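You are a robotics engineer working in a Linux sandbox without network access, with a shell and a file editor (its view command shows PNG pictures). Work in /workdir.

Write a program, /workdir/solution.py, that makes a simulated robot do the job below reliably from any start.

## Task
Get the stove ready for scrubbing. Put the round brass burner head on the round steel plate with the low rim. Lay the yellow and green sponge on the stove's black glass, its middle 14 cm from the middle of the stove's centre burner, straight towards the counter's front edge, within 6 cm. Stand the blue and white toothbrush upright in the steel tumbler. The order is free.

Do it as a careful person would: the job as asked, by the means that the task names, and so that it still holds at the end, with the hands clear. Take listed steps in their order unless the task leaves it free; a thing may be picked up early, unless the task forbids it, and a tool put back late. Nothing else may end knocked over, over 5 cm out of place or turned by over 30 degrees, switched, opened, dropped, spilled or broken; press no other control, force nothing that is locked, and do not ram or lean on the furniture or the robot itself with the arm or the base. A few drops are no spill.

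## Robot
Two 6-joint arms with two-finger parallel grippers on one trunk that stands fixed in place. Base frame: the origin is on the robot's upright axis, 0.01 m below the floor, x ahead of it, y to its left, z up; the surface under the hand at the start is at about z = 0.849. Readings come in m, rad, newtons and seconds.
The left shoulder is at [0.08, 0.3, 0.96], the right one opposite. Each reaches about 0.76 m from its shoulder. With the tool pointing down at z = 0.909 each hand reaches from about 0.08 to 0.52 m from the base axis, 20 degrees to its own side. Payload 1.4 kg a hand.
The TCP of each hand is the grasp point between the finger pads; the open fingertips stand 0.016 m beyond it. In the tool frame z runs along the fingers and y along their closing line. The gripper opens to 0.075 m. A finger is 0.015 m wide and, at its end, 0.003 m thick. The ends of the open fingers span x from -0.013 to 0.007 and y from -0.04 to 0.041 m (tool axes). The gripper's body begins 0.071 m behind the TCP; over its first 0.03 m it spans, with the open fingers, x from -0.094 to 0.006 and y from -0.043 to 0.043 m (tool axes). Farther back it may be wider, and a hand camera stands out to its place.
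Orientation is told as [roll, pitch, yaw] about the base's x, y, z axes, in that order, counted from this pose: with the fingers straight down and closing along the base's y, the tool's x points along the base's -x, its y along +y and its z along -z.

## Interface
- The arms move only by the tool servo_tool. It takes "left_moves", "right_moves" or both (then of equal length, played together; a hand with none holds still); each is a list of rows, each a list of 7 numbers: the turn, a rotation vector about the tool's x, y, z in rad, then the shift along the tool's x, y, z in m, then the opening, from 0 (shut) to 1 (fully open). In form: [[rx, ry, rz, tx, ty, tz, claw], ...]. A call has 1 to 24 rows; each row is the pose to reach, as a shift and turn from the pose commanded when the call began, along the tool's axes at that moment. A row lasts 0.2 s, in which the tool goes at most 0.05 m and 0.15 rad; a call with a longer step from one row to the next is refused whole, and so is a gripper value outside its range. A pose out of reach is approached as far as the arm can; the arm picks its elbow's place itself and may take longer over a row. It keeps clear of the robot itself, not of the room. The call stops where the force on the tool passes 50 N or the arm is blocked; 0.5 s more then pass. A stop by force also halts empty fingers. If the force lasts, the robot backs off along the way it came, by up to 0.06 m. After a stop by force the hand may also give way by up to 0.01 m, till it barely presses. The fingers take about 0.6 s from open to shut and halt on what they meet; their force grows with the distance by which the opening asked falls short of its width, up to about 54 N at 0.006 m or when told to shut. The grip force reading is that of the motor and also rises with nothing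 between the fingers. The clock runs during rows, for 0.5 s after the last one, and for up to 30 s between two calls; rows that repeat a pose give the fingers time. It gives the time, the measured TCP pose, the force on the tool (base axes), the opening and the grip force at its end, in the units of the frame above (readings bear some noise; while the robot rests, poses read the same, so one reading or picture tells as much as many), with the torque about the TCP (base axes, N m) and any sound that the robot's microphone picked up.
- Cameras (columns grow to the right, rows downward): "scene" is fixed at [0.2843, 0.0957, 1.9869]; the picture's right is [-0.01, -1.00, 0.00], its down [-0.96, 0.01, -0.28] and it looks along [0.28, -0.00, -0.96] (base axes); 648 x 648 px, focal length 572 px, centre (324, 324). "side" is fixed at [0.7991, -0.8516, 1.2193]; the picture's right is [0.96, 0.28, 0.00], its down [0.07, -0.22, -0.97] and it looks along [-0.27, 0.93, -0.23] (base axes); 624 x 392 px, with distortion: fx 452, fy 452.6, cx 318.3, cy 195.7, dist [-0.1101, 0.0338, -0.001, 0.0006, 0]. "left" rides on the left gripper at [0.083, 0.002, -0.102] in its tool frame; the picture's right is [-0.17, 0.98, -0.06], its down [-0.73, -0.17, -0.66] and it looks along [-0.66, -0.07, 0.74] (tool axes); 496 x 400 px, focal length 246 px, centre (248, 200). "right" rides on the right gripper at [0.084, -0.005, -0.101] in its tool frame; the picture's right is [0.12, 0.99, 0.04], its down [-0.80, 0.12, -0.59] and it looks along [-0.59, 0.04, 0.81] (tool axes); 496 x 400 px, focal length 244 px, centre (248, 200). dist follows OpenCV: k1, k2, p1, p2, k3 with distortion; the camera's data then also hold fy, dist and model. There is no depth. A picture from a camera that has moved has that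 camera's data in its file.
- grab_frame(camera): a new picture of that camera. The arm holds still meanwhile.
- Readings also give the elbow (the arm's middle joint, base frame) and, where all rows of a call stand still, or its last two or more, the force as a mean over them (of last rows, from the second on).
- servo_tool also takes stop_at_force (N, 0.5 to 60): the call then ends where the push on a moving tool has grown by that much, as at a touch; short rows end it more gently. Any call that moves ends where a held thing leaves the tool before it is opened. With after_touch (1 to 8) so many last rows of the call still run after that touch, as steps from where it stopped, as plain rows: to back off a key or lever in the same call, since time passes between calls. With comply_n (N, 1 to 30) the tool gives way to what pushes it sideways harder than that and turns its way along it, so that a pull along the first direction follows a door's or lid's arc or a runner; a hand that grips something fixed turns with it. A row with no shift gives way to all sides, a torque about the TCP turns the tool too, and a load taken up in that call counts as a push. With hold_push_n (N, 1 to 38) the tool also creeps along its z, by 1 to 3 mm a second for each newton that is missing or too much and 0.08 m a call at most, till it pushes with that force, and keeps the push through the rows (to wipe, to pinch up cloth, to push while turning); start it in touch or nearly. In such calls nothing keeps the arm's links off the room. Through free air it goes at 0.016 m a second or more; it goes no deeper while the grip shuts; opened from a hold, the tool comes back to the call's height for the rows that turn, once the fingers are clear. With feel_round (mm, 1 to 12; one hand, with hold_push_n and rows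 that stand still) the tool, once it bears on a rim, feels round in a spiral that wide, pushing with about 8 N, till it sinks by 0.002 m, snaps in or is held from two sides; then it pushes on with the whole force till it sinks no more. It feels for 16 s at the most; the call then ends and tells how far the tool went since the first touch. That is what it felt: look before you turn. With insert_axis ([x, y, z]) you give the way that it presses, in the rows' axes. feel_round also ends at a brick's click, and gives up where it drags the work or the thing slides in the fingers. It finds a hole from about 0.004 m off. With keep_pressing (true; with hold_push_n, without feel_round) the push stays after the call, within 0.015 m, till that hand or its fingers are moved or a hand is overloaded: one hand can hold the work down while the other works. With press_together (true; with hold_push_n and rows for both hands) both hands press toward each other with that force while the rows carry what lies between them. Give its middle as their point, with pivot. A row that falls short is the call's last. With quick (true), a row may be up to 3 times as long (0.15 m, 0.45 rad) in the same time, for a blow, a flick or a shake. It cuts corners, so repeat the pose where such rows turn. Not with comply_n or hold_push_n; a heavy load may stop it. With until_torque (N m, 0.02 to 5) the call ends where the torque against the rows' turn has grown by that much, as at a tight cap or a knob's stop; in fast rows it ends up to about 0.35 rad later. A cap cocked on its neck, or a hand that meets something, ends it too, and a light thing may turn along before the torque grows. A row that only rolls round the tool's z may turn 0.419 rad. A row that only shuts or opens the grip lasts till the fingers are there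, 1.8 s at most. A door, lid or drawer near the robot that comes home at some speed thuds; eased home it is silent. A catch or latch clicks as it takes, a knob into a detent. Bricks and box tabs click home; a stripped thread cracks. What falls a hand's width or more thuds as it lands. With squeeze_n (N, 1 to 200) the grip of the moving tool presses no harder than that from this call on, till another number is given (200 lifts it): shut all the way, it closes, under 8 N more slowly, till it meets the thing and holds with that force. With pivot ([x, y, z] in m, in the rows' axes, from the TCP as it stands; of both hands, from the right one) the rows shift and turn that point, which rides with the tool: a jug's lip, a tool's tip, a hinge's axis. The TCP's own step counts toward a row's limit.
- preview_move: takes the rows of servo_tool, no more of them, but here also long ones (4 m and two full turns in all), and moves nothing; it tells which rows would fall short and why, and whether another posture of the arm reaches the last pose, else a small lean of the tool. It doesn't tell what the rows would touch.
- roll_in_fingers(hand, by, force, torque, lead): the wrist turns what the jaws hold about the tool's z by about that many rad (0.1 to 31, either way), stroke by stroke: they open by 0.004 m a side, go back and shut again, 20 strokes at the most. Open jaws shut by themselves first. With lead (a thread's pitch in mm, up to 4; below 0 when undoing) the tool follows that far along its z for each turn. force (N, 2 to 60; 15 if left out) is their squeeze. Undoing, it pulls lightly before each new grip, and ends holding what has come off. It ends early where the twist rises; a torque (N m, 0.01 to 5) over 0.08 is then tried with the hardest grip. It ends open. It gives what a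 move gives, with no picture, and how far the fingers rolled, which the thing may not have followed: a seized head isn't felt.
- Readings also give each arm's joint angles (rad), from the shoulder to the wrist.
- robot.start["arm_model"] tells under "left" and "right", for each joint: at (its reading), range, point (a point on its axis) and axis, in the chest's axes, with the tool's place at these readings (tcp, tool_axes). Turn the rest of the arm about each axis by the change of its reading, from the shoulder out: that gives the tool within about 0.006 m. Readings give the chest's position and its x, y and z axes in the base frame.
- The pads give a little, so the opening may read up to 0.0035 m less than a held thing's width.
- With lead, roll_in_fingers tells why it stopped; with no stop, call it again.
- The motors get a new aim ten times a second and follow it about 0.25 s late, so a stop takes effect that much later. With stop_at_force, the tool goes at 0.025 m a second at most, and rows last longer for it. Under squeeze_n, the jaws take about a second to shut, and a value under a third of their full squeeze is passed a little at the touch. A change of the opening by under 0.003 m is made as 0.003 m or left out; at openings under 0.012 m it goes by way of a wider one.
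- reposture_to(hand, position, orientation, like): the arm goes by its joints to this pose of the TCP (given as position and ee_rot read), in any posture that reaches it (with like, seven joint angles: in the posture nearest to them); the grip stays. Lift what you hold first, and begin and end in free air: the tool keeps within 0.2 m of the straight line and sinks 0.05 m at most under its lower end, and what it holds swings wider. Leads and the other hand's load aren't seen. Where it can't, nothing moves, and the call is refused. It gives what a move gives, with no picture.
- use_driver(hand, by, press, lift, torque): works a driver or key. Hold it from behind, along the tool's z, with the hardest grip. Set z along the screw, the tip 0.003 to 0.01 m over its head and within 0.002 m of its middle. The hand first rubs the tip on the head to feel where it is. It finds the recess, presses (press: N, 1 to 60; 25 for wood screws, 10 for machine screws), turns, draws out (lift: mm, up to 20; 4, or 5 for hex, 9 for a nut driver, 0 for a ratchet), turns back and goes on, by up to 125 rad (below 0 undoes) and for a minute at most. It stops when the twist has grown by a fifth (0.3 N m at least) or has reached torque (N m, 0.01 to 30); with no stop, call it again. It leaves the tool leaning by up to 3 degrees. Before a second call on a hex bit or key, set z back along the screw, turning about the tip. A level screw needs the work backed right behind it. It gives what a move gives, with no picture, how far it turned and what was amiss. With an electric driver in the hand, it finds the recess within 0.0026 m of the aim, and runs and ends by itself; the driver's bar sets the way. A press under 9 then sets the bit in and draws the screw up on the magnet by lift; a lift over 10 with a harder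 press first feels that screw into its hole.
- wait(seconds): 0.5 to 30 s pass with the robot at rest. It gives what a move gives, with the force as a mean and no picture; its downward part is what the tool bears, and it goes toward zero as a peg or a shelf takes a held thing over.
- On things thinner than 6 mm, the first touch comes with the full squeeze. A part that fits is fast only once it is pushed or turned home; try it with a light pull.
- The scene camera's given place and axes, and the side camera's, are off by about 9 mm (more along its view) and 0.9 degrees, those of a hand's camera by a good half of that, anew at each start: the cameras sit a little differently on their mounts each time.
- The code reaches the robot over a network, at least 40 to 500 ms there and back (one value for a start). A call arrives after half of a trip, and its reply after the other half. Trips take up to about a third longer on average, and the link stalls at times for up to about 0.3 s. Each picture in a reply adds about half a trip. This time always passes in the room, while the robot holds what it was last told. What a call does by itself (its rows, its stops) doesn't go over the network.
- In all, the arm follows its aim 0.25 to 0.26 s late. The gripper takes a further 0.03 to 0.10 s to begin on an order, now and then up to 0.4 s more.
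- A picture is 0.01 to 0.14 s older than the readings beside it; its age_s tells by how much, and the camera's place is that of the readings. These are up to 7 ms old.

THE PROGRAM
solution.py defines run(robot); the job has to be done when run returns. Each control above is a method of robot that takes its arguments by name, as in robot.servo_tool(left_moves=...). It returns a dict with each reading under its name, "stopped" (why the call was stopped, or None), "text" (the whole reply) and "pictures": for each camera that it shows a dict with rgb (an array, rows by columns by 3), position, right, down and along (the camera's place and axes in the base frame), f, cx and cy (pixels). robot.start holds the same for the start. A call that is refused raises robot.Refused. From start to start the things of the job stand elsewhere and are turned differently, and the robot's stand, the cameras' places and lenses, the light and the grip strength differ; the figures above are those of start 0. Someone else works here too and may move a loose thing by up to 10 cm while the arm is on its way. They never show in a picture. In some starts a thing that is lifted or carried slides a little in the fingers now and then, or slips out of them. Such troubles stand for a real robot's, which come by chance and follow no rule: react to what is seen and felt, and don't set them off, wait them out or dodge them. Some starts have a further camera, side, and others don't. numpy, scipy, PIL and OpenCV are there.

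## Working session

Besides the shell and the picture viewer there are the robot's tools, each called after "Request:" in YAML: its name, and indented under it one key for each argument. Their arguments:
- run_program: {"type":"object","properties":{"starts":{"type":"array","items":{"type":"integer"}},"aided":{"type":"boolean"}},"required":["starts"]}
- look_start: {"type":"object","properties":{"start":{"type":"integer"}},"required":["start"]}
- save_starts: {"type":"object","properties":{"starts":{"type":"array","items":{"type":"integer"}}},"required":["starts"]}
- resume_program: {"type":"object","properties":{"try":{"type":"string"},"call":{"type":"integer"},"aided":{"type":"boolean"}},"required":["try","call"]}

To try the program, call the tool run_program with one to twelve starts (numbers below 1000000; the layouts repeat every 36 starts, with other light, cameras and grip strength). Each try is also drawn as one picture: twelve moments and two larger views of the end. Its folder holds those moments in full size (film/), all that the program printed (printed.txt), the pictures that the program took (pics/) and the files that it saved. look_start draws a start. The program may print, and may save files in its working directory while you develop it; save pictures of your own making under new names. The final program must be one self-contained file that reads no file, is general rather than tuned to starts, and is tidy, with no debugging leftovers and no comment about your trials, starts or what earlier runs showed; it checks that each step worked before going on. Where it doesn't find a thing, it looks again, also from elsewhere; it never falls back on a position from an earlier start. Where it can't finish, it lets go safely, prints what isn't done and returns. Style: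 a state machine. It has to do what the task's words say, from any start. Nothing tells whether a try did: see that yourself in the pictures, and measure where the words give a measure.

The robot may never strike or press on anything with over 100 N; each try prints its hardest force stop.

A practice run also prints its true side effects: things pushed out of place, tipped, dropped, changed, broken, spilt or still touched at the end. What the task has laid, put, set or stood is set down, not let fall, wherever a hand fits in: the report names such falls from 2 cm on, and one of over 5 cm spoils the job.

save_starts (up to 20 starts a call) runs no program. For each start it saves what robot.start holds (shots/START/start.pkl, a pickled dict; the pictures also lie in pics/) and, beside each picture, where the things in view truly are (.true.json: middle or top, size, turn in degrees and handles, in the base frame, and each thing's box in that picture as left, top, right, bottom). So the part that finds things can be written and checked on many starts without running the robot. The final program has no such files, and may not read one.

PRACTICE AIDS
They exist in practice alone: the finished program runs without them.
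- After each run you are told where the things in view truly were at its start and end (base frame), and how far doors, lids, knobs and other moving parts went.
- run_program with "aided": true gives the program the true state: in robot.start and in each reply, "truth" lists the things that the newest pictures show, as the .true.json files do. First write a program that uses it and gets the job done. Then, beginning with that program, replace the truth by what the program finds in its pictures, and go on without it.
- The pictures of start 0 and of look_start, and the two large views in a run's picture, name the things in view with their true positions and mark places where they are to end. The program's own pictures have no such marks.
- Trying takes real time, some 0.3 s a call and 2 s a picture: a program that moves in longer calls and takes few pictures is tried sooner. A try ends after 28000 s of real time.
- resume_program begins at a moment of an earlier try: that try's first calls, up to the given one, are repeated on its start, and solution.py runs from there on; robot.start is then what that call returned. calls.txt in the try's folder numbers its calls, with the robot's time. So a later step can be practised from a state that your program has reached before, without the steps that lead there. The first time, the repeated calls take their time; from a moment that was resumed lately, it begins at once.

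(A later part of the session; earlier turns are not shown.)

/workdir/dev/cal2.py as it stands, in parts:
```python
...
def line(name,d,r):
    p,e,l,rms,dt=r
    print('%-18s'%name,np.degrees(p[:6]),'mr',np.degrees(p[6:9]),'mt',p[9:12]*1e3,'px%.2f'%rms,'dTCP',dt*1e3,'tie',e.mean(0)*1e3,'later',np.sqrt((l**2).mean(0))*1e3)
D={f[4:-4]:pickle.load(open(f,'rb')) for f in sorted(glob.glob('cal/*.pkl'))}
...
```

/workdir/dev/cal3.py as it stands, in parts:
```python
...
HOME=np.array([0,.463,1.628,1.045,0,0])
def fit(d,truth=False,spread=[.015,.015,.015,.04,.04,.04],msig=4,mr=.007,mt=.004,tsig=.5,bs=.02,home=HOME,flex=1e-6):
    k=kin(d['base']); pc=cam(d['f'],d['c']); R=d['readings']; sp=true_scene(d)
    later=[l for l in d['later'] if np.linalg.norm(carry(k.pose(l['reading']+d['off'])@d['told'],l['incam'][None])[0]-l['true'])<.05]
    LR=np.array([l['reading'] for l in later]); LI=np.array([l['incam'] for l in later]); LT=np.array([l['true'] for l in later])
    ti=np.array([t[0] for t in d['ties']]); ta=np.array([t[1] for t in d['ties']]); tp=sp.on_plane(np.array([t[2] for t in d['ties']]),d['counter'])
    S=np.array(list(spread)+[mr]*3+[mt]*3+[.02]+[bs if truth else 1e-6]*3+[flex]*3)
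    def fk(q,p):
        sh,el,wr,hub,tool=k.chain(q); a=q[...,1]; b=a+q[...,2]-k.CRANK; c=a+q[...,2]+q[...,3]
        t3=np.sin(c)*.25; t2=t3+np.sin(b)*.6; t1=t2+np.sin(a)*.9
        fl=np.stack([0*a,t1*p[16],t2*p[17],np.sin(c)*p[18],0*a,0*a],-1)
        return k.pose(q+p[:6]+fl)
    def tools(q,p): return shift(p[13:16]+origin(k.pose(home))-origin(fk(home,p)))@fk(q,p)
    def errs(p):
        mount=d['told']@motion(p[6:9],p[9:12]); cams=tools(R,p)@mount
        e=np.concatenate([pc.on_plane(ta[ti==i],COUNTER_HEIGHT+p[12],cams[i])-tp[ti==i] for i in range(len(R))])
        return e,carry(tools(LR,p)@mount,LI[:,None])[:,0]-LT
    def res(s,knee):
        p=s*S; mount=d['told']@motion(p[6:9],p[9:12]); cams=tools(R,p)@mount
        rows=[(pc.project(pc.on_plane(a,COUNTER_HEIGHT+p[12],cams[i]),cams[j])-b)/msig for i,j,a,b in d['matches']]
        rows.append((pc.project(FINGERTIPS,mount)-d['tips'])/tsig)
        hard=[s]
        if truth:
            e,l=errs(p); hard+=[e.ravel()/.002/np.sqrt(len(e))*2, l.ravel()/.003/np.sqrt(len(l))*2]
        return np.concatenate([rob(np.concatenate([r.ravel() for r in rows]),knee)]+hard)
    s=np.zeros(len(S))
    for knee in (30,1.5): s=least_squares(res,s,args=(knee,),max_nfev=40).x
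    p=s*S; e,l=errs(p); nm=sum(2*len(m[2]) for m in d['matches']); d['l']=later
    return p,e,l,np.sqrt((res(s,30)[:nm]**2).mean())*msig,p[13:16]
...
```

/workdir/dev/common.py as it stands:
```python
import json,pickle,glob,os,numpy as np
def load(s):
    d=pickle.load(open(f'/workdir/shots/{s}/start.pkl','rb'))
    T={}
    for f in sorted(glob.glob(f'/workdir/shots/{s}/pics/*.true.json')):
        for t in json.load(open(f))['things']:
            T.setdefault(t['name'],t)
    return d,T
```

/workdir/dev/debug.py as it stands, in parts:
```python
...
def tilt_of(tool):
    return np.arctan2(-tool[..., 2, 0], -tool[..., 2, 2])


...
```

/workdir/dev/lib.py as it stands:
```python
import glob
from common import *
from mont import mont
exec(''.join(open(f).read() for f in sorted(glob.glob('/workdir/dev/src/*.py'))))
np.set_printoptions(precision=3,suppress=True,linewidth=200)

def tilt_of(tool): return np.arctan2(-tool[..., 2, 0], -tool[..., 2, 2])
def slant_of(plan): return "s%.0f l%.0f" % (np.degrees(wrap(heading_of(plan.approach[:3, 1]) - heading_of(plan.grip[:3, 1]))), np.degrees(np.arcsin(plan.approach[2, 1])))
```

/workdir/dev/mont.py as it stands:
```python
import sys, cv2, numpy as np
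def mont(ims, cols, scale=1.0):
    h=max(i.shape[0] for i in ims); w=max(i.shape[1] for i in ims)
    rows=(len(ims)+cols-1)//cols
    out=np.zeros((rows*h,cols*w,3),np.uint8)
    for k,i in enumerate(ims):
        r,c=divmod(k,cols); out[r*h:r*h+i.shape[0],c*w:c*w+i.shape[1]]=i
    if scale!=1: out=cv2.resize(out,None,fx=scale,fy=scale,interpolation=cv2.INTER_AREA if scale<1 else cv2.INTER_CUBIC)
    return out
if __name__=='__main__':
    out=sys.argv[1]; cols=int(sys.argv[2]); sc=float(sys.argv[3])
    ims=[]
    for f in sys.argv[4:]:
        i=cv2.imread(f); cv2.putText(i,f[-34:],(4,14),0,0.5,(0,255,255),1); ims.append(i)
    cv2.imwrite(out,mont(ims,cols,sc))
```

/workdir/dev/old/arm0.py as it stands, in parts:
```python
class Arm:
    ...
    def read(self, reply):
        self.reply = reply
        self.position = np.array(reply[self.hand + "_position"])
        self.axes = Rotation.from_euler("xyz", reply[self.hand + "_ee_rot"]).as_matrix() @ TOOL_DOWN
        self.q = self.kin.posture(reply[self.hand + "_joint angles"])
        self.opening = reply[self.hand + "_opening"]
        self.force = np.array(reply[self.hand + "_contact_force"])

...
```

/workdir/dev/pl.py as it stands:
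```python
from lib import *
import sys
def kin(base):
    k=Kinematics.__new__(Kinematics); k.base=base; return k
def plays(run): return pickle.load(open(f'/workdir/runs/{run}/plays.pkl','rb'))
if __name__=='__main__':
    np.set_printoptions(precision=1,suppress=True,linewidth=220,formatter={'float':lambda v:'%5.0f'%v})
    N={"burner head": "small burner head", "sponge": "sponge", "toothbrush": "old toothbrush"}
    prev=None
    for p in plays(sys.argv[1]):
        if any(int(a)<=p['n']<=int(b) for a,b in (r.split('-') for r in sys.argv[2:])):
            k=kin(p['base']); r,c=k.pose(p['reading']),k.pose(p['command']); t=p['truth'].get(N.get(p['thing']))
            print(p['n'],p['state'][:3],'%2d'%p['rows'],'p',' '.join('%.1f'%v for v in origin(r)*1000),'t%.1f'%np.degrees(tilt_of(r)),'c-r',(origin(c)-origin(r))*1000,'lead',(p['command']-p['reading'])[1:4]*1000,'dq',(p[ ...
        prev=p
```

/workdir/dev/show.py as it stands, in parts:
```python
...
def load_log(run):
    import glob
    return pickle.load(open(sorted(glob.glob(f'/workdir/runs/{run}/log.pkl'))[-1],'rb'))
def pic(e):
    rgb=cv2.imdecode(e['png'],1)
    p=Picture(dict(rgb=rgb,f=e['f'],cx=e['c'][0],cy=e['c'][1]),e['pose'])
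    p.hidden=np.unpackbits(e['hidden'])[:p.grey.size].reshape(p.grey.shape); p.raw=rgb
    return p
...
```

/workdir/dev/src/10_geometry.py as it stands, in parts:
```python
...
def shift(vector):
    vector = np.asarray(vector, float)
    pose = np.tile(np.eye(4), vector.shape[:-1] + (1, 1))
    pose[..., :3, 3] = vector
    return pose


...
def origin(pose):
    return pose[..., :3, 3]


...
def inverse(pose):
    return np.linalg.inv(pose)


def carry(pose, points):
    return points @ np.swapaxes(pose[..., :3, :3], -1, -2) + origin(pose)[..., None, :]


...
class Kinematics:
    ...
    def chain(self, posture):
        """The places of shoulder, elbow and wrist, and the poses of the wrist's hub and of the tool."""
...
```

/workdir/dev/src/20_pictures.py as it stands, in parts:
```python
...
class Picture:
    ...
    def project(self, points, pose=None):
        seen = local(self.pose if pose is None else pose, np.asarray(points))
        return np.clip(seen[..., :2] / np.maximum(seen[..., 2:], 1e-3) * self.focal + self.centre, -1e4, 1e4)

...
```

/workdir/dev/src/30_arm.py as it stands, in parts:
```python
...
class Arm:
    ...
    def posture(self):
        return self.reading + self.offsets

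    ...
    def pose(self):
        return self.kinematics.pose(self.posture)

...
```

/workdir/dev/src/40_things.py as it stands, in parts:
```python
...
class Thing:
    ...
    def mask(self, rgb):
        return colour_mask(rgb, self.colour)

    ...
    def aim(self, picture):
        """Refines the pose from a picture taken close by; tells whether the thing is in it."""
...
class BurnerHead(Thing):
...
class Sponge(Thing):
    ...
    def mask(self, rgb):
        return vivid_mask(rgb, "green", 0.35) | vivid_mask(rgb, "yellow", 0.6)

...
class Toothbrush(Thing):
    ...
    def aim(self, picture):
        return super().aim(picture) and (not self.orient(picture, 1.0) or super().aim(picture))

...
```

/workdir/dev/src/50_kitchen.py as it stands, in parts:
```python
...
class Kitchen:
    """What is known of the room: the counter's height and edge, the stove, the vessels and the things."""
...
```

```bash
cd /workdir/dev; grep -h RESULT ../runs/00[679]*/trace.txt ../runs/00[67]*/printed.txt 2>/dev/null; grep -A3 SET_DOWN ../runs/010_start1/trace.txt | cut -c1-250;  cat > kinfit.py <<'E'
from lib import *
from pl import kin
import pickle
np.set_printoptions(formatter={'float':lambda v:'%5.1f'%v})
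DS={f[14:-4]:pickle.load(open(f,'rb')) for f in sorted(glob.glob('/workdir/runs/*/kin_*.pkl'))}
def data(d):
    o=[x for x in d['out'] if x]; return kin(d['base']),np.array([x['reading'] for x in o]),np.array([x['truth']['centre'] for x in o]),np.array([x['command'] for x in o])
def torques(k,q):
    def U(q):
        sh,el,wr,hub,tool=k.chain(q)
        return 9.81*(1.0*(sh+el)[...,2]/2+1.0*(el+wr)[...,2]/2+.4*wr[...,2]+.4*origin(hub)[...,2]+.7*origin(tool@shift([-.035,0,-.10]))[...,2])
    return -np.stack([(U(q+1e-4*e)-U(q))/1e-4 for e in np.eye(6)],-1)
def fit(d,use):
    k,Q,X,Cm=data(d); tq=torques(k,Q); lead=Cm-Q
    S=np.array([.05]*6+[.05]*3+[.03 if 'b' in use else 1e-7]*3+([.003]*3+[.02]*3 if 'f' in use else [1e-8]*6)+[.01 if 'p' in use else 1e-8]*6+[.02 if 's' in use else 1e-8]*6+[.5 if 'l' in use else 1e-8]*6)
    g=origin(inverse(d['grip'])@shift([0,0,.012]))
    def res(s):
        p=s*S; q=Q+p[:6]+p[12:18]*tq+p[18:24]*np.tanh(tq/.05)+p[24:30]*(Q-[0,.463,1.628,1.045,0,0])+p[30:36]*lead
        return np.r_[((origin(k.pose(q)@shift(g+p[6:9]))+p[9:12]-X)/.001).ravel(),s]
    s=least_squares(res,np.zeros(len(S))).x
    return s*S,np.sqrt((res(s)[:-len(S)]**2).mean())
if __name__=='__main__':
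  for n,d in DS.items():
    print(n,d['hand'],len(data(d)[1]),'calib',np.degrees(d['offsets']), d['out'][0]['truth'] if n.endswith('1/kin_too') else '')
    for use in ('','b','f','bf','bfp','bs','bfps'):
        p,r=fit(d,use); print('  %-5s rms %.2f'%(use,r),np.degrees(p[:6]),'g',p[6:9]*1e3,*[f'{u}{v}' for u,v in (('b',p[9:12]*1e3),('f',p[12:18]*1e3),('p',np.degrees(p[18:24])),('s',p[24:30]*1e3)) if u in use])
E
python3 kinfit.py
```

```text
RESULT head 293 z99 t0 | sponge 262 b401 z16 | brush 112 z8 t0 tumbler t0
RESULT head 4 z3 t0 | sponge 11 b151 z116 | brush 183 z8 t11 tumbler t0
RESULT head 33 z3 t0 | sponge 4 b140 z116 | brush 23 z98 t78 tumbler t0
SET_DOWN [call 218 t 562 cpu 49]
   settle 0 miss [-1.3  1.  -1.3]
   touch 19.0 miss [18.8 -1.2  3.1] z: 1032.8/2 1030.3/3 1028.4/3 1026.4/2 1024.7/2
SURVEY [call 225 t 571 cpu 49]
--
SET_DOWN [call 447 t 1178 cpu 104]
   settle 0 miss [-3.6 -2.2 -1.1]
   touch 6.6 miss [6.7 0.1 0.1] z: 1081.8/3 1074.6/3 1066.3/1 1059.0/1 1054.1/4 1048.4/2 1039.0/2 1028.3/3 1018.3/1 1009.5/2 998.7/3 994.6/2 991.5/1 989.8/1 989.8/2
   handle shows False
010_start1/kin_spo left 70 calib [  0.5  -0.1   1.5   3.4  -1.0  -2.4] 
        rms 4.90 [ -0.5   1.3  -0.7   3.5  -2.7  -0.0] g [ -7.0  -2.2   7.9]
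  b     rms 1.28 [ -0.6   0.3  -0.1   4.0  -1.6  -0.0] g [ -5.9  -2.2   1.6] b[ 13.6   2.2  -3.2]
  f     rms 4.55 [ -0.5   2.0  -2.1   2.5  -2.8  -0.0] g [ -7.6  -2.6   8.3] f[  0.0  -1.4   2.6  31.5 -45.7  12.0]
  bf    rms 1.20 [ -0.5  -0.2   0.7   3.3  -1.6  -0.0] g [ -5.8  -2.2   3.1] b[ 13.7   2.3  -2.0] f[ -0.0   0.6  -1.5  14.0  21.3   1.3]
  bfp   rms 1.20 [ -0.5  -0.3   0.7   3.3  -1.6  -0.0] g [ -5.8  -2.2   3.1] b[ 13.7   2.3  -2.0] f[  0.0   0.6  -1.5  14.2  21.7   1.2] p[ -0.0   0.1   0.0  -0.0  -0.0   0.0]
  bs    rms 1.23 [ -0.6   0.2  -0.0   3.9  -1.6  -0.0] g [ -6.1  -2.2   1.6] b[ 13.7   2.2  -3.8] s[ -0.3   0.6  -2.3  -1.7   4.8   4.7]
  bfps  rms 1.16 [ -0.6   1.6  -0.0   3.3  -1.6  -0.0] g [ -5.7  -2.3   2.2] b[ 13.3   2.3  -1.3] f[ -0.0  -2.3   0.2  19.6  26.0   1.4] p[  0.0   0.0  -0.0  -0.2   0.0   0.1] s[ -1.0  18.5   0.7   7.0   6.9  -4.1]
010_start1/kin_too right 70 calib [ -0.6   0.3  -0.4   0.7  -1.9  -1.9] {'name': 'old toothbrush', 'centre': [0.393, -0.289, 1.051], 'size': [0.19, 0.015, 0.017], 'yaw': 9.0, 'tilt': 79, 'foot_top_z': [0.956, 1.146], 'handles': [[0.39, -0.29, 1.013]]}
        rms 1.36 [ -0.7   0.5  -0.3   0.6  -2.0  -0.0] g [  2.0  -3.1   2.4]
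  b     rms 1.25 [ -0.6   0.5  -0.3   0.6  -2.1  -0.0] g [  1.8  -2.9   2.9] b[ -1.1  -1.2   0.2]
  f     rms 1.24 [ -0.7  -0.3  -0.4   0.0  -2.0  -0.0] g [  2.1  -3.1   4.0] f[  0.0   0.8   0.8  12.1  20.4  -3.2]
  bf    rms 1.13 [ -0.6  -0.1  -0.3  -0.1  -2.1  -0.0] g [  1.9  -2.9   4.6] b[ -1.1  -1.1   1.1] f[ -0.0   0.7   1.0  13.5  16.7  -0.8]
  bfp   rms 1.12 [ -0.6  -0.0  -0.3  -0.1  -2.1  -0.0] g [  1.8  -2.9   4.4] b[ -1.1  -1.1   1.0] f[  0.0   0.7   0.8  11.4  15.8  -0.1] p[  0.0  -0.1  -0.0   0.1  -0.0  -0.1]
  bs    rms 1.19 [ -0.6   0.3  -0.1   0.5  -2.1  -0.0] g [  1.4  -2.8   3.0] b[ -0.7  -1.2  -0.4] s[  0.7   2.2  -1.7  -1.6   5.1   5.6]
  bfps  rms 1.11 [ -0.6   0.2  -0.0  -0.3  -2.1  -0.0] g [  2.1  -2.8   3.9] b[ -1.3  -1.1   1.5] f[  0.0   0.6  -0.2  17.9  18.1  -0.7] p[  0.0  -0.1  -0.0   0.1   0.1  -0.2] s[ -0.5  -0.4   0.3   4.9   5.7  -5.6]
010_start2/kin_spo left 70 calib [  0.6   0.6   0.3   2.9  -1.7  -0.2] 
        rms 6.13 [ -0.9   1.1  -0.3   3.1  -1.6  -0.0] g [-10.4  -1.5   6.6]
  b     rms 2.38 [ -0.4   0.1   0.5   2.9  -1.2   0.0] g [ -8.1  -0.4   4.0] b[ 12.2   1.0  -2.7]
  f     rms 5.93 [ -0.9   2.0  -3.9   3.6  -1.5  -0.0] g [-10.0  -1.2   6.2] f[  0.0  -1.4   8.9   2.5  60.7  15.2]
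  bf    rms 2.33 [ -0.4  -0.0  -1.3   3.1  -1.1  -0.0] g [ -7.9  -0.2   4.3] b[ 12.2   1.0  -3.2] f[ -0.0   0.1   5.7  -4.3  20.2   5.6]
  bfp   rms 2.30 [ -0.4   0.3  -1.1   2.9  -1.1  -0.0] g [ -7.6  -0.0   4.4] b[ 12.2   0.9  -3.1] f[ -0.0   0.2   5.2  -3.9  -1.8   2.4] p[ -0.0  -0.4  -0.0   0.2   0.3   0.5]
  bs    rms 2.31 [ -0.4   0.4   0.3   2.7  -1.2  -0.0] g [ -6.8  -0.2   2.8] b[ 11.7   0.5  -2.5] s[ -1.6  -4.2  -1.3   5.4   2.8 -37.0]
  bfps  rms 2.22 [ -0.4  -2.2   0.5   2.0  -1.1  -0.0] g [ -6.6   0.0   4.6] b[ 11.7   0.5  -2.6] f[  0.0   4.7   0.3  12.7  -2.7  -2.0] p[ -0.0  -0.3   0.0   0.0   0.3  -0.5] s[ -1.6 -33.3  -1.8   4.0  -3.5 -38.8]
010_start4/kin_spo left 70 calib [ -0.7   0.5  -0.5  -3.3   0.6   5.1] 
        rms 5.62 [  0.4  -0.6   0.9  -3.2   2.4   0.0] g [ -5.5   4.0  -0.4]
  b     rms 1.02 [  0.5   0.4  -0.0  -3.5   0.8   0.0] g [ -6.8   4.3   7.8] b[-15.7  -5.3   3.6]
  f     rms 5.15 [  0.3  -2.5   3.1  -3.1   2.4   0.0] g [ -5.1   4.7   1.5] f[ -0.0   2.7  -3.7 -20.1  74.7 -21.3]
  bf    rms 0.87 [  0.5  -0.4   0.1  -3.9   0.8   0.0] g [ -6.7   4.4   9.2] b[-15.4  -5.4   3.1] f[ -0.0   0.9   0.5   7.0  20.1   0.5]
  bfp   rms 0.86 [  0.5  -0.6   0.2  -4.0   0.8   0.0] g [ -6.7   4.5   9.3] b[-15.4  -5.4   3.4] f[ -0.0   0.9   0.5   7.5  10.6   0.3] p[ -0.0   0.1   0.0   0.1   0.1  -0.0]
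  bs    rms 0.90 [  0.5   0.0   0.3  -3.6   0.8   0.0] g [ -6.9   4.4   8.3] b[-15.0  -5.4   2.6] s[  0.6   4.2  -2.2  -2.1   0.1   3.1]
  bfps  rms 0.85 [  0.5  -0.0   0.1  -4.0   0.7   0.0] g [ -6.5   4.4   9.0] b[-15.4  -5.4   3.6] f[ -0.0  -0.0   0.7   9.5  13.4  -0.2] p[  0.0   0.1   0.0   0.0   0.2  -0.1] s[  0.0   5.3  -0.9   1.4   5.2  -4.7]
010_start4/kin_too right 70 calib [  0.1   0.7  -0.4  -0.7  -0.3  -1.6] 
        rms 2.48 [ -0.3   0.0   0.4  -0.9  -0.9  -0.0] g [  4.2  -4.0   0.0]
  b     rms 1.40 [ -0.3   0.5   0.2  -1.1  -1.2  -0.0] g [  3.1  -4.0   3.1] b[ -6.1   0.2   2.6]
  f     rms 2.28 [ -0.4  -1.2   1.3  -1.2  -0.9  -0.0] g [  4.3  -3.7   1.7] f[ -0.0   1.6  -1.3   1.6  37.8 -10.4]
  bf    rms 1.32 [ -0.3  -0.0   0.3  -1.7  -1.1  -0.0] g [  3.1  -4.0   4.6] b[ -6.1   0.2   3.2] f[ -0.0   0.6   0.2  13.2  13.1   0.1]
  bfp   rms 1.31 [ -0.3   0.1   0.4  -1.7  -1.1  -0.0] g [  3.1  -4.0   4.6] b[ -6.1   0.2   3.2] f[ -0.0   0.6  -0.0  12.1   4.0   0.9] p[  0.0  -0.1   0.0   0.1   0.1  -0.1]
  bs    rms 1.36 [ -0.3   0.4   0.3  -1.1  -1.2  -0.0] g [  2.5  -4.0   3.5] b[ -5.9   0.1   1.8] s[  0.4   1.7  -1.4  -2.6   3.9   7.9]
  bfps  rms 1.30 [ -0.3   0.1   0.5  -1.8  -1.1  -0.0] g [  3.2  -4.0   4.3] b[ -6.4   0.3   3.4] f[  0.0   0.7  -0.8  16.9   6.9   0.9] p[ -0.0  -0.1   0.0   0.1   0.1  -0.1] s[ -0.7  -2.2   0.1   3.7   3.8  -2.1]
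```

View /workdir/runs/010_start1/film.png

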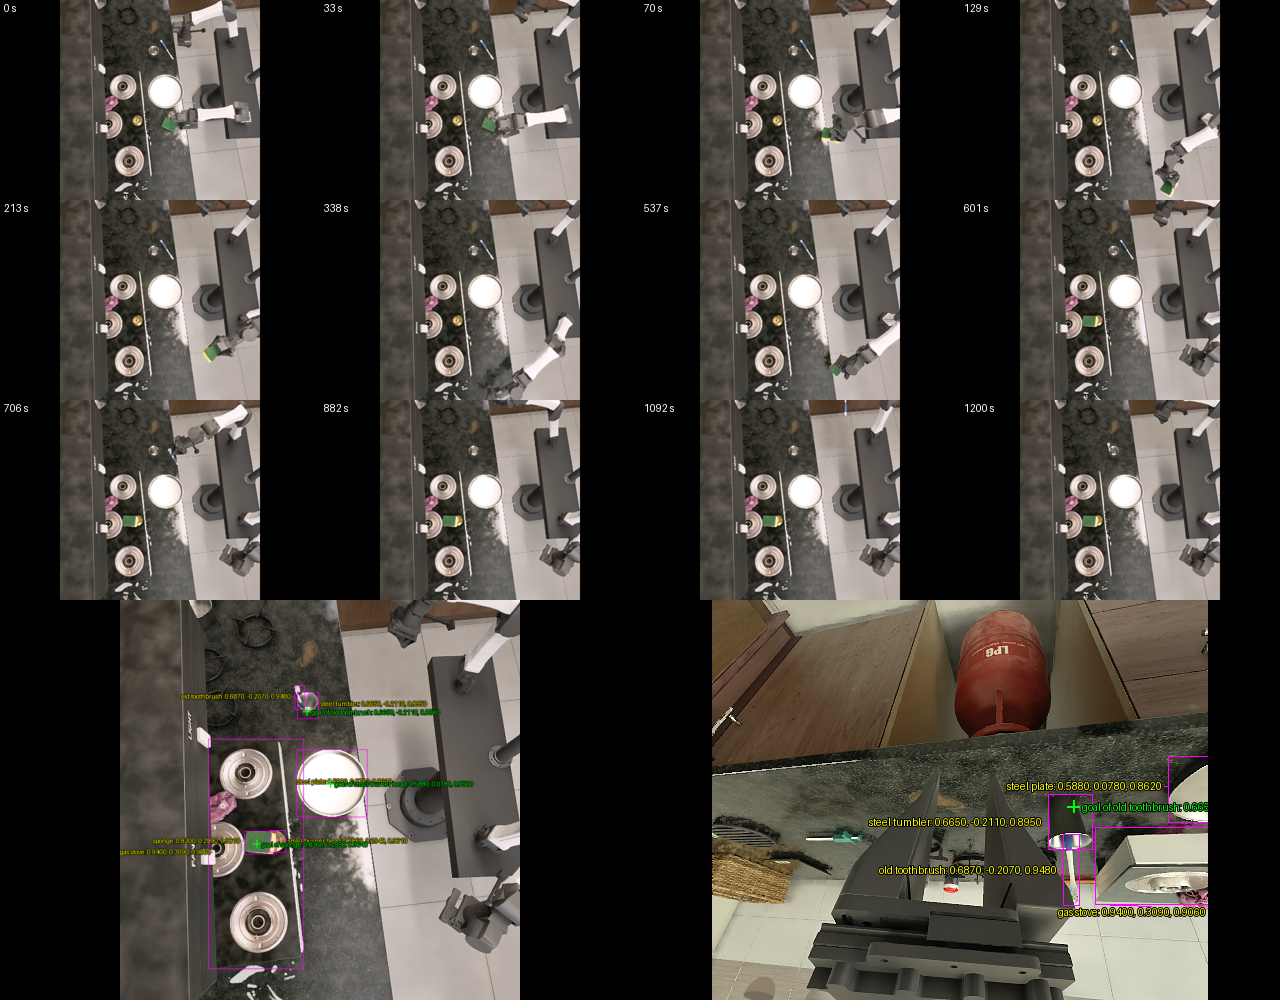

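```bash
cd /workdir/dev; python3 - <<'E'
from pl import *
for p in plays('009_start1'):
    if 33<=p['n']<=38: print(p['n'],np.degrees(p['reading']),np.degrees(p['command']))
from kinfit import *
d=DS['010_start1/kin_spo']; o=[x for x in d['out'] if x]
J=np.array([x['joints'] for x in o]); Q=np.array([x['reading'] for x in o]); print(J[:2]*100,Q[:2]*100)
E=(Q-np.c_[J[:,0],J[:,1],J[:,3],J[:,4],J[:,5]-np.pi/2,J[:,6]])*1e3
i=np.argsort(Q[:,2]); print(np.c_[np.degrees(Q[i,2]),E[i]][::5])
E
python3 show.py 009_start1 31,35,46,74 2 1
```

```text
33 [-1.756 38.584 72.679 -1.633 -0.308  1.57 ] [-1.829 39.535 71.506 -1.917 -0.033  1.922]
34 [-0.464 68.917 18.484 21.924  0.88   2.203] [-0.285 71.248 14.846 23.971  1.171  2.663]
36 [-0.638 71.725 15.322 21.745  1.135  2.441] [-0.727 72.68  13.698 22.539  1.171  2.663]
37 [-0.724 69.741 18.443 18.25   0.839  2.664] [-0.727 71.248 12.265 21.107  0.768  2.663]
38 [-0.534 69.424 19.45  18.84   0.885  2.657] [-0.498 71.92  14.432 22.261  0.768  2.663]
[[ -2.1 -57.1   0.0 222.2  19.2 155.3  -3.8]
 [-16.6   7.9   0.0 120.6 100.9 160.6 -73.5]] [[  2.2 -57.0 222.2  19.3   1.7   3.8]
 [ 16.5   7.8 120.7 100.9  -3.6  73.5]]
[[ 32.3 -1061.5   1.8  -2.4   2.6  33.5  90.1]
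 [ 51.6 1451.9   2.4  -1.2   1.4 1176.9 3084.7]
 [ 64.1 -398.5  -0.3  -0.2   0.7 910.7 -965.3]
 [ 77.9 -2135.4   0.4   0.4  -0.6 -599.0 1088.6]
 [ 81.7 -1007.1   1.3  -1.6   0.2 -957.6 461.0]
 [ 88.6 -1692.3   0.6   1.2  -0.4 -527.1 280.5]
 [ 91.1 1262.8   2.0  -1.8   1.6  27.6  76.7]
 [ 98.1 -1033.6  -1.4   0.9   0.2  31.9  81.8]
 [101.5 -936.1  -1.3   1.2  -0.8 217.0 -2566.6]
 [105.6 708.3  -0.0   1.5  -1.9  35.6  75.4]
 [111.6 617.6   0.9  -1.1   1.0 -834.7 -515.4]
 [121.9 1298.2   0.0  -0.6   1.1 -1403.0 1315.9]
 [129.7 311.8   1.0  -0.7  -1.1 1373.2 -1161.8]
 [137.6 -1595.3  -1.5  -0.9   2.3 -233.9 -2355.3]]
```

View /workdir/dev/m1.png

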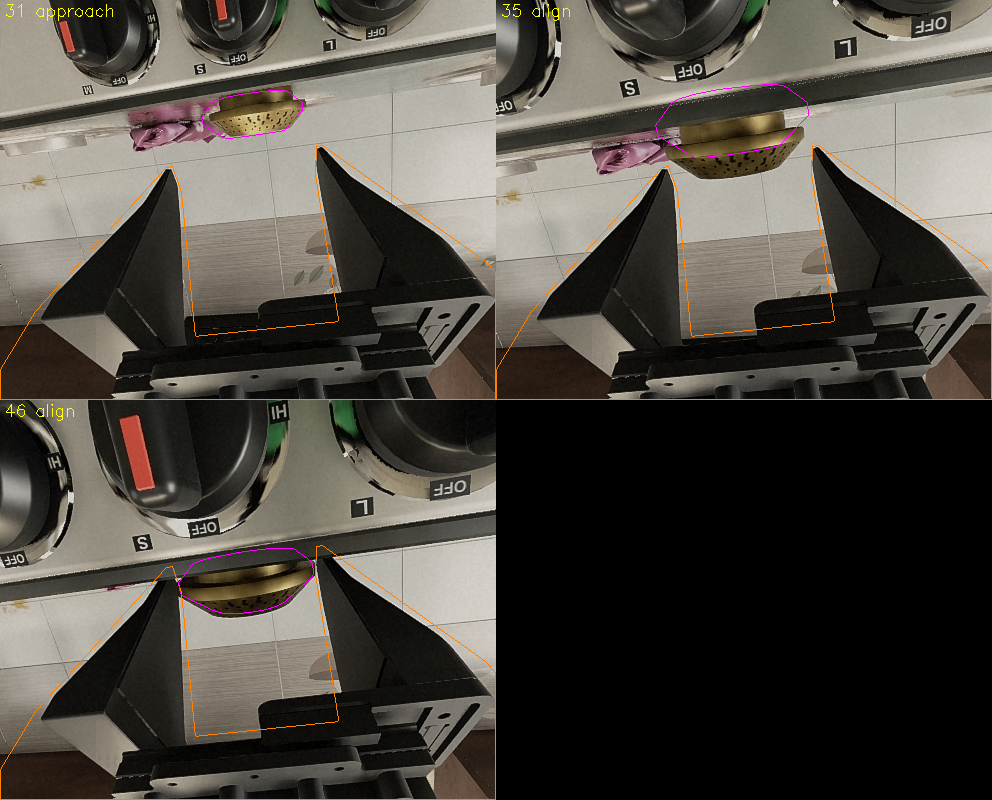

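```bash
cd /workdir/dev; python3 - <<'E'
from show import *
from pl import *
L=load_log('009_start1'); P=plays('009_start1'); k=kin([p for p in P if p['hand']=='left'][0]['base']); off=[p for p in P if p['hand']=='left'][-1]['offsets']
for e in L:
    if e['n'] in (31,35,46,57,63,67): 
        q=k.posture(e['tool']); print(e['n'],origin(e['pose'])*1e3,origin(e['tool'])*1e3,np.degrees(tilt_of(e['tool'])),np.degrees(q-off),origin(k.pose(q-off))*1e3, origin(e['believed'])*1e3, e['truth']['small burner head'])
E
ls ../runs/009_start1/pics | head -30; sed -n 30,37p ../runs/009_start1/calls.txt
```

```text
31 [571.141 294.788 963.589] [696.38  288.039 988.713] 65.59647184482134 [-1.736 38.508 72.748 -1.623 -0.284  1.53 ] [ 705.627  282.326 1011.534] [764.071 295.321 942.302] {'name': 'small burner head', 'centre': [0.786, 0.294, 0.961], 'size': [0.069, 0.069, 0.024], 'yaw': -85.0, 'tilt': 0, 'foot_top_z': [0.949, 0.973]}
35 [646.467 305.966 955.895] [771.594 299.255 981.586] 65.86163512935799 [-0.483 69.262 17.708 22.393  0.778  2.127] [ 780.346  293.198 1005.191] [775.7   298.866 940.662] {'name': 'small burner head', 'centre': [0.786, 0.294, 0.961], 'size': [0.069, 0.069, 0.024], 'yaw': -85.0, 'tilt': 0, 'foot_top_z': [0.949, 0.973]}
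46 [650.054 304.9   938.679] [775.125 297.517 964.455] 65.92822072224098 [-0.696 68.092 24.109 17.095  0.576  2.568] [784.155 291.397 988.15 ] [788.026 297.484 951.405] {'name': 'small burner head', 'centre': [0.786, 0.294, 0.961], 'size': [0.069, 0.069, 0.024], 'yaw': -85.0, 'tilt': 0, 'foot_top_z': [0.949, 0.973]}
57 [655.65  303.56  935.036] [780.091 295.455 963.506] 67.14080272548875 [-0.722 69.458 22.594 16.032  1.106  2.344] [788.776 289.299 987.442] [788.845 296.257 952.828] {'name': 'small burner head', 'centre': [0.786, 0.294, 0.961], 'size': [0.069, 0.069, 0.024], 'yaw': -85.0, 'tilt': 0, 'foot_top_z': [0.949, 0.973]}
63 [573.478 296.661 965.578] [698.501 290.099 991.808] 66.10057559857951 [-1.51  38.676 72.165 -1.713 -0.133  1.559] [ 707.59   284.413 1014.736] [764.399 295.234 942.302] {'name': 'small burner head', 'centre': [0.786, 0.294, 0.961], 'size': [0.069, 0.069, 0.024], 'yaw': -85.0, 'tilt': 0, 'foot_top_z': [0.949, 0.973]}
67 [646.517 305.753 955.643] [771.562 298.254 981.508] 65.95987365478462 [-0.576 68.378 19.589 21.297  0.828  2.509] [ 780.312  292.183 1005.146] [776.054 298.683 940.954] {'name': 'small burner head', 'centre': [0.786, 0.294, 0.961], 'size': [0.069, 0.069, 0.024], 'yaw': -85.0, 'tilt': 0, 'foot_top_z': [0.949, 0.973]}
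000_left.json
000_left.png
000_right.json
000_right.png
000_scene.json
000_scene.png
000_side.json
000_side.png
006_scene.json
006_scene.png
010_scene.json
010_scene.png
011_scene.json
011_scene.png
014_left.json
014_left.png
017_left.json
017_left.png
019_left.json
019_left.png
021_left.json
021_left.png
024_left.json
024_left.png
026_left.json
026_left.png
029_left.json
029_left.png
031_left.json
031_left.png
30 46.5 s servo_tool
31 46.5 s grab_frame
32 46.8 s grab_frame
33 47.9 s servo_tool
34 50.5 s servo_tool
35 50.6 s grab_frame
36 51.6 s servo_tool
37 52.4 s servo_tool
```

```bash
cd /workdir/dev; python3 - <<'E'
from kinfit import *
for n,d in DS.items():
    k,Q,X,Cm=data(d); p,r=fit(d,'b'); g=origin(inverse(d['grip'])@shift([0,0,.012]))
    E=(X-origin(k.pose(Q+p[:6])@shift(g+p[6:9]))-p[9:12])*1e3
    rad=E[:,0]*np.cos(Q[:,0])+E[:,1]*np.sin(Q[:,0])
    i=np.argsort(Q[:,2])[:5]; print(n,*['q%s r%.1f z%.1f;'%(np.degrees(Q[j,1:4]).astype(int),rad[j],E[j,2]) for j in i])
from show import *
L=load_log('009_start1'); ims=[]
for e in L:
    if e['n'] in (31,35):
        p=pic(e); t=BurnerHead(Kitchen([])); t.pose=e['believed']; t.aim(p); print(e['f'],origin(t.pose)*1e3)
        im=p.raw.copy(); m=t.mask(p.rgb); cs,_=cv2.findContours(m.astype(np.uint8),cv2.RETR_LIST,cv2.CHAIN_APPROX_NONE); cv2.drawContours(im,cs,-1,(0,255,0),1)
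        cv2.polylines(im,[cv2.convexHull(p.project(carry(t.pose,t.model)).astype(np.int32))],True,(255,0,255),1)
        ims.append(cv2.resize(im[40:200,120:360,::-1],None,fx=2.5,fy=2.5))
cv2.imwrite('m1.png',np.hstack(ims))
E
cat ../runs/009_start1/pics/035_left.json | tr -d ' \n'
```

```text
010_start1/kin_spo q[44 32 49] r-1.6 z-0.3; q[40 34 57] r-2.0 z1.0; q[56 34  9] r-0.7 z-4.4; q[40 38 57] r-1.2 z-1.3; q[40 43 22] r0.2 z-4.1;
010_start1/kin_too q[44 34 51] r0.3 z1.3; q[40 35 60] r-0.1 z2.0; q[39 46 25] r1.0 z-4.5; q[45 50  6] r0.6 z1.8; q[37 54 69] r1.4 z-0.8;
010_start2/kin_spo q[37 40 55] r-1.4 z3.8; q[41 41 45] r-0.1 z3.2; q[39 47 21] r-0.6 z-1.4; q[37 48 52] r0.8 z0.2; q[44 52  2] r0.6 z-2.9;
010_start4/kin_spo q[52 35 10] r5.1 z-3.0; q[55 39 32] r-0.3 z-1.3; q[54 42 12] r-1.1 z-2.1; q[41 43 49] r0.2 z-0.4; q[36 45 58] r-1.0 z0.7;
010_start4/kin_too q[50 39  5] r0.5 z3.6; q[55 39 29] r-0.0 z-1.2; q[40 45 45] r0.2 z1.0; q[35 48 54] r0.3 z1.4; q[38 52 21] r0.9 z-4.4;
264.8 [775.7 298.9 940.7]
264.8 [788.0 297.5 951.4]cat: ../runs/009_start1/pics/035_left.json: No such file or directory
```

View /workdir/dev/m1.png

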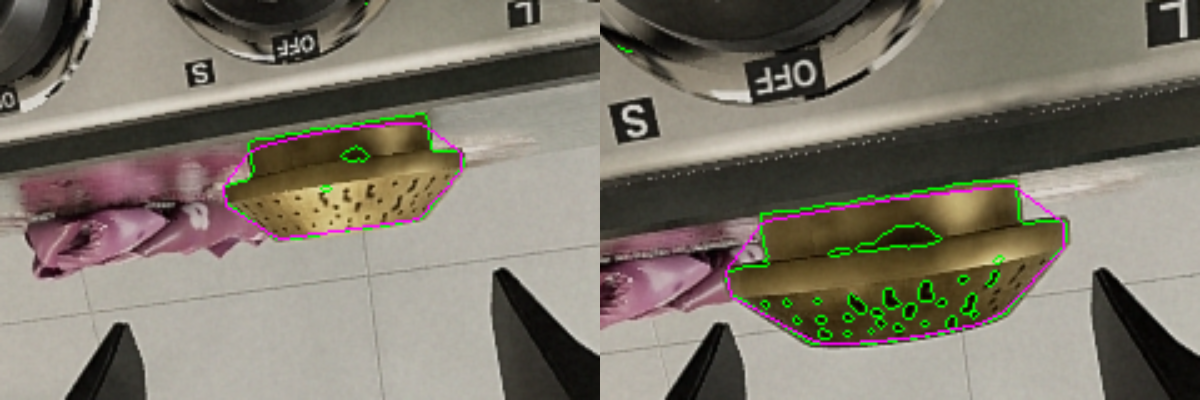

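```bash
cd /workdir/dev; cat > kinfit2.py <<'E'
from kinfit import *
HOME=np.array([0,.463,1.628,1.045,0,0])
def moments(k,q):
    f=lambda q: origin(k.pose(q)@shift([-.035,0,-.1]))[...,2]
    return -np.stack([(f(q+1e-4*e)-f(q))/1e-4 for e in np.eye(6)],-1)
ds=[(d,*data(d)) for d in DS.values()]
def run(FS,tie):
    S=np.array(FS+([.015]*3+[.05]*3+[.05]*3+[.03]*3)*len(ds))
    def res(s,show=False):
        p=s*S; out=[]
        for i,(d,k,Q,X,Cm) in enumerate(ds):
            a=p[6+12*i:18+12*i].copy(); a[5]=d['offsets'][5]; g=origin(inverse(d['grip'])@shift([0,0,.012]))
            fk=lambda q:k.pose(q+a[:6]+p[:6]*moments(k,q))
            e=origin(fk(Q)@shift(g+a[6:9]))+a[9:12]-X; out.append(e.ravel()/.001)
            if show: print(np.degrees(a[:6]),'b',a[9:12]*1e3,'err at home',(a[9:12]+origin(fk(HOME))-origin(k.pose(HOME)))*1e3,'rms %.2f'%np.sqrt((e**2).mean()*1e6))
        return np.concatenate(out+[s])
    s=least_squares(res,np.zeros(len(S)),loss='soft_l1').x; print('flex',(s*S)[:6]*1e3); res(s,True)
run([1e-8]*6,0); run([.1]*6,0)
E
python3 kinfit2.py
```

```text
flex [  0.0   0.0   0.0  -0.0  -0.0   0.0]
[ -0.6   0.2  -0.0   3.9  -1.6  -2.4] b [ 13.7   2.3  -3.7] err at home [ -2.7   2.0  -1.0] rms 1.30
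[ -0.6   0.3  -0.2   0.5  -2.1  -1.9] b [ -1.1  -1.2  -0.2] err at home [ -2.4  -0.2  -0.7] rms 1.29
[ -0.5   0.1   0.2   3.1  -1.3  -0.2] b [ 12.3   1.1  -3.4] err at home [ -2.2   1.9  -2.0] rms 2.45
[  0.5   0.3  -0.1  -3.4   0.7   5.1] b [-15.8  -5.3   2.8] err at home [ -1.1  -0.5  -1.0] rms 1.03
[ -0.3   0.4   0.2  -1.1  -1.1  -1.6] b [ -6.1   0.1   2.0] err at home [ -2.8   0.4  -1.7] rms 1.42
flex [  0.0  20.9   5.1  71.1 148.0   7.0]
[ -0.5  -0.6   0.1   3.5  -1.5  -2.4] b [ 13.9   2.3  -3.3] err at home [ -1.4   1.9  -0.2] rms 1.22
[ -0.6  -0.5  -0.1   0.1  -2.1  -1.9] b [ -1.0  -1.2   0.1] err at home [ -1.1  -0.2   0.5] rms 1.16
[ -0.5  -0.6   0.4   2.7  -1.2  -0.2] b [ 12.4   1.2  -3.0] err at home [ -0.9   2.0  -1.0] rms 2.46
[  0.5  -0.5   0.1  -3.9   0.7   5.1] b [-15.8  -5.4   2.8] err at home [ -0.0  -0.5   0.2] rms 0.89
[ -0.3  -0.4   0.3  -1.5  -1.2  -1.6] b [ -6.0   0.1   2.1] err at home [ -1.5   0.4  -0.4] rms 1.33
```

```bash
cd /workdir/dev; python3 - <<'E'
s=open('cal3.py').read()
a=s.index("        sh,el,wr"); b=s.index("    def tools")
s=s[:a]+'''        f=lambda q: origin(k.pose(q)@shift([-.035,0,-.1]))[...,2]
        fl=-(f(q[...,None,:]+1e-4*np.eye(6))-f(q)[...,None])/1e-4*FL
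        return k.pose(q+p[:6]+fl)
'''+s[b:]
s=s.replace("flex=1e-6","FL=np.zeros(6)").replace("+[flex]*3","").replace("<.05]","<.05 and l['reading'][2]>.55]")
s=s[:s.index("if __name__")]+'''if __name__=='__main__':
    for n,d in D.items():
        line(n,d,fit(d)); line('',d,fit(d,FL=np.array([0,.02,.01,.08,.1,0]))); line('',d,fit(d,FL=np.array([0,.02,.01,.08,.1,0]),spread=[.008]*3+[.04]*3))
'''
open('cal3.py','w').write(s)
E
python3 cal3.py | sed 's/dTCP[^t]*//'
```

```text
007_start0_left    [ -0.0  -0.5   0.3   0.2   0.2   1.2] mr [ -0.0  -0.2  -0.0] mt [ -0.7   4.5  -3.5] px0.79 tie [  0.3   0.2  -2.3] later [  6.1   1.9   3.4]
                   [ -0.0  -0.6   0.8  -0.4   0.4   1.6] mr [  0.2   0.1  -0.1] mt [ -2.3   4.4  -0.3] px0.88 tie [ -0.0  -0.8  -3.7] later [  7.2   2.5   4.7]
                   [  0.0  -0.2   0.3  -0.2   0.4   1.6] mr [  0.2   0.1  -0.1] mt [ -2.3   4.4  -0.3] px0.89 tie [ -0.7  -0.8  -3.8] later [  6.8   2.5   5.5]
007_start0_right   [ -0.0  -0.6   0.5   2.7   2.7  -1.9] mr [  0.2  -0.0   0.0] mt [ -1.2  -0.1  -8.9] px0.76 tie [ -4.9  -1.9  -3.6] later [  2.8   0.8   2.1]
                   [  0.0  -0.6   1.1   1.9   2.6  -1.8] mr [  0.2   0.0  -0.1] mt [ -1.3  -0.4  -7.2] px0.90 tie [ -5.5  -1.1  -4.4] later [  3.6   0.5   4.3]
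                   [  0.0  -0.4   0.1   2.6   2.6  -1.8] mr [  0.2   0.0  -0.1] mt [ -1.2  -3.1  -6.3] px0.79 tie [ -6.1  -2.0  -8.4] later [  1.7   1.0   6.7]
007_start3_left    [  0.0  -0.1  -0.1   0.4   1.1  -0.7] mr [  0.5  -0.8  -0.3] mt [  1.1   2.4   8.2] px0.80 tie [ -0.7  -2.6  -1.5] later [  2.3   3.5   1.0]
                   [ -0.0  -0.4  -0.3   0.5   1.4  -0.1] mr [  0.4  -0.2  -0.5] mt [ -1.5  -1.6  12.6] px0.84 tie [ -0.9  -4.5  -7.0] later [  2.7   2.2   6.2]
                   [ -0.0  -0.2  -0.1   0.4   1.3  -0.1] mr [  0.4  -0.3  -0.5] mt [ -1.4  -1.4  12.5] px0.85 tie [ -0.9  -4.6  -6.7] later [  2.7   2.4   6.3]
007_start8_left    [ -0.0  -0.4   0.6   0.1   0.3  -3.0] mr [ -0.0  -0.3   0.1] mt [  0.2  -3.5  -6.8] px0.80 tie [  1.6  -1.7  -4.8] later [  7.1   4.8   0.7]
                   [  0.0  -0.5   1.3  -0.6   0.2  -3.1] mr [  0.1  -0.5   0.0] mt [  1.7  -3.1  -3.6] px1.00 tie [  1.4  -1.9  -5.7] later [  7.7   4.1   4.1]
                   [  0.0  -0.1   0.5  -0.2   0.2  -3.1] mr [  0.1  -0.5  -0.0] mt [  1.7  -3.2  -3.6] px1.02 tie [  0.4  -1.8  -6.0] later [  7.1   4.3   4.4]
007_start8_right   [ -0.0   0.0   0.0   1.4   2.7   0.5] mr [  0.2   0.1   0.1] mt [  1.0  -0.3  -7.5] px0.83 tie [ -8.1  -1.7  -4.6] later [  1.6   3.1   3.0]
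                   [  0.0   0.2   0.2   0.8   2.8   0.5] mr [  0.4   0.1   0.2] mt [  0.6  -0.5  -4.9] px0.98 tie [-10.9  -1.4  -6.5] later [  2.3   4.1   7.4]
                   [ -0.0  -0.2  -0.0   1.1   2.8   0.6] mr [  0.3   0.2   0.2] mt [  0.4  -3.8  -4.5] px0.85 tie [ -9.3  -2.4 -10.4] later [  1.8   3.2   9.0]
009_start1_left    [  0.0   0.7   0.3   3.9  -0.9  -2.4] mr [  0.4  -0.1  -0.3] mt [  0.8   3.2   3.5] px0.97 tie [ -3.5  -2.4  -6.0] later [  8.7   1.2   8.7]
                   [  0.0   0.9   1.0   3.2  -1.0  -2.5] mr [  0.5  -0.2  -0.3] mt [  1.7   3.0   6.1] px1.09 tie [ -6.2  -4.1  -7.7] later [ 10.1   0.7  19.5]
                   [ -0.0   0.2   0.1   3.8  -1.0  -2.5] mr [  0.4  -0.3  -0.3] mt [  2.0  -0.7   6.5] px0.97 tie [ -3.6  -1.2 -11.6] later [  9.9   0.5  15.8]
009_start2_left    [  0.0   0.4   0.4   2.9  -1.8  -0.3] mr [ -0.1  -0.4  -0.0] mt [  4.8   0.6  -4.0] px0.72 tie [ -1.9  -5.9   3.1] later [  5.7  10.0   5.1]
                   [  0.0   0.1   1.2   2.2  -1.6  -0.1] mr [  0.0  -0.2  -0.1] mt [  3.6   0.4  -0.9] px0.76 tie [  3.4  -7.3   2.6] later [  4.0  10.1   6.8]
                   [  0.0   0.2   0.7   2.5  -1.6  -0.1] mr [  0.0  -0.2  -0.1] mt [  3.6   0.4  -0.9] px0.77 tie [  1.2  -6.3   2.5] later [  4.8  10.1   6.7]
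009_start4_left    [ -0.0   0.4   0.2  -4.0   0.7   5.4] mr [  0.3  -0.3  -0.1] mt [  2.5  -1.2  -0.8] px0.66 tie [  1.3  -1.0  -2.9] later [  5.4   3.9   3.1]
                   [ -0.0   0.4   0.7  -4.5   0.8   5.6] mr [  0.4   0.0  -0.1] mt [  0.6  -1.5   2.6] px0.84 tie [  0.4  -3.1  -4.2] later [  5.6   4.2   5.5]
                   [ -0.0   0.3   0.3  -4.2   0.9   5.6] mr [  0.4   0.0  -0.1] mt [  0.7  -1.6   2.6] px0.85 tie [  0.2  -3.0  -4.0] later [  5.4   4.3   4.8]
009_start4_right   [ -0.0   0.5   0.2  -0.9  -0.2  -1.9] mr [  0.3   0.6   0.4] mt [  2.8   6.6 -13.9] px0.79 tie [ -5.3  -2.4  -5.2] later [  0.8   3.1   2.7]
                   [ -0.0  -0.0   0.1  -0.9  -0.4  -2.0] mr [  0.4   0.4   0.4] mt [  4.0   2.6  -9.7] px0.80 tie [ -5.7  -1.6 -11.9] later [  0.9   2.1   8.8]
                   [ -0.0  -0.0   0.0  -0.9  -0.4  -2.0] mr [  0.4   0.4   0.4] mt [  4.0   2.6  -9.7] px0.80 tie [ -5.8  -1.6 -11.9] later [  0.9   2.1   8.9]
```

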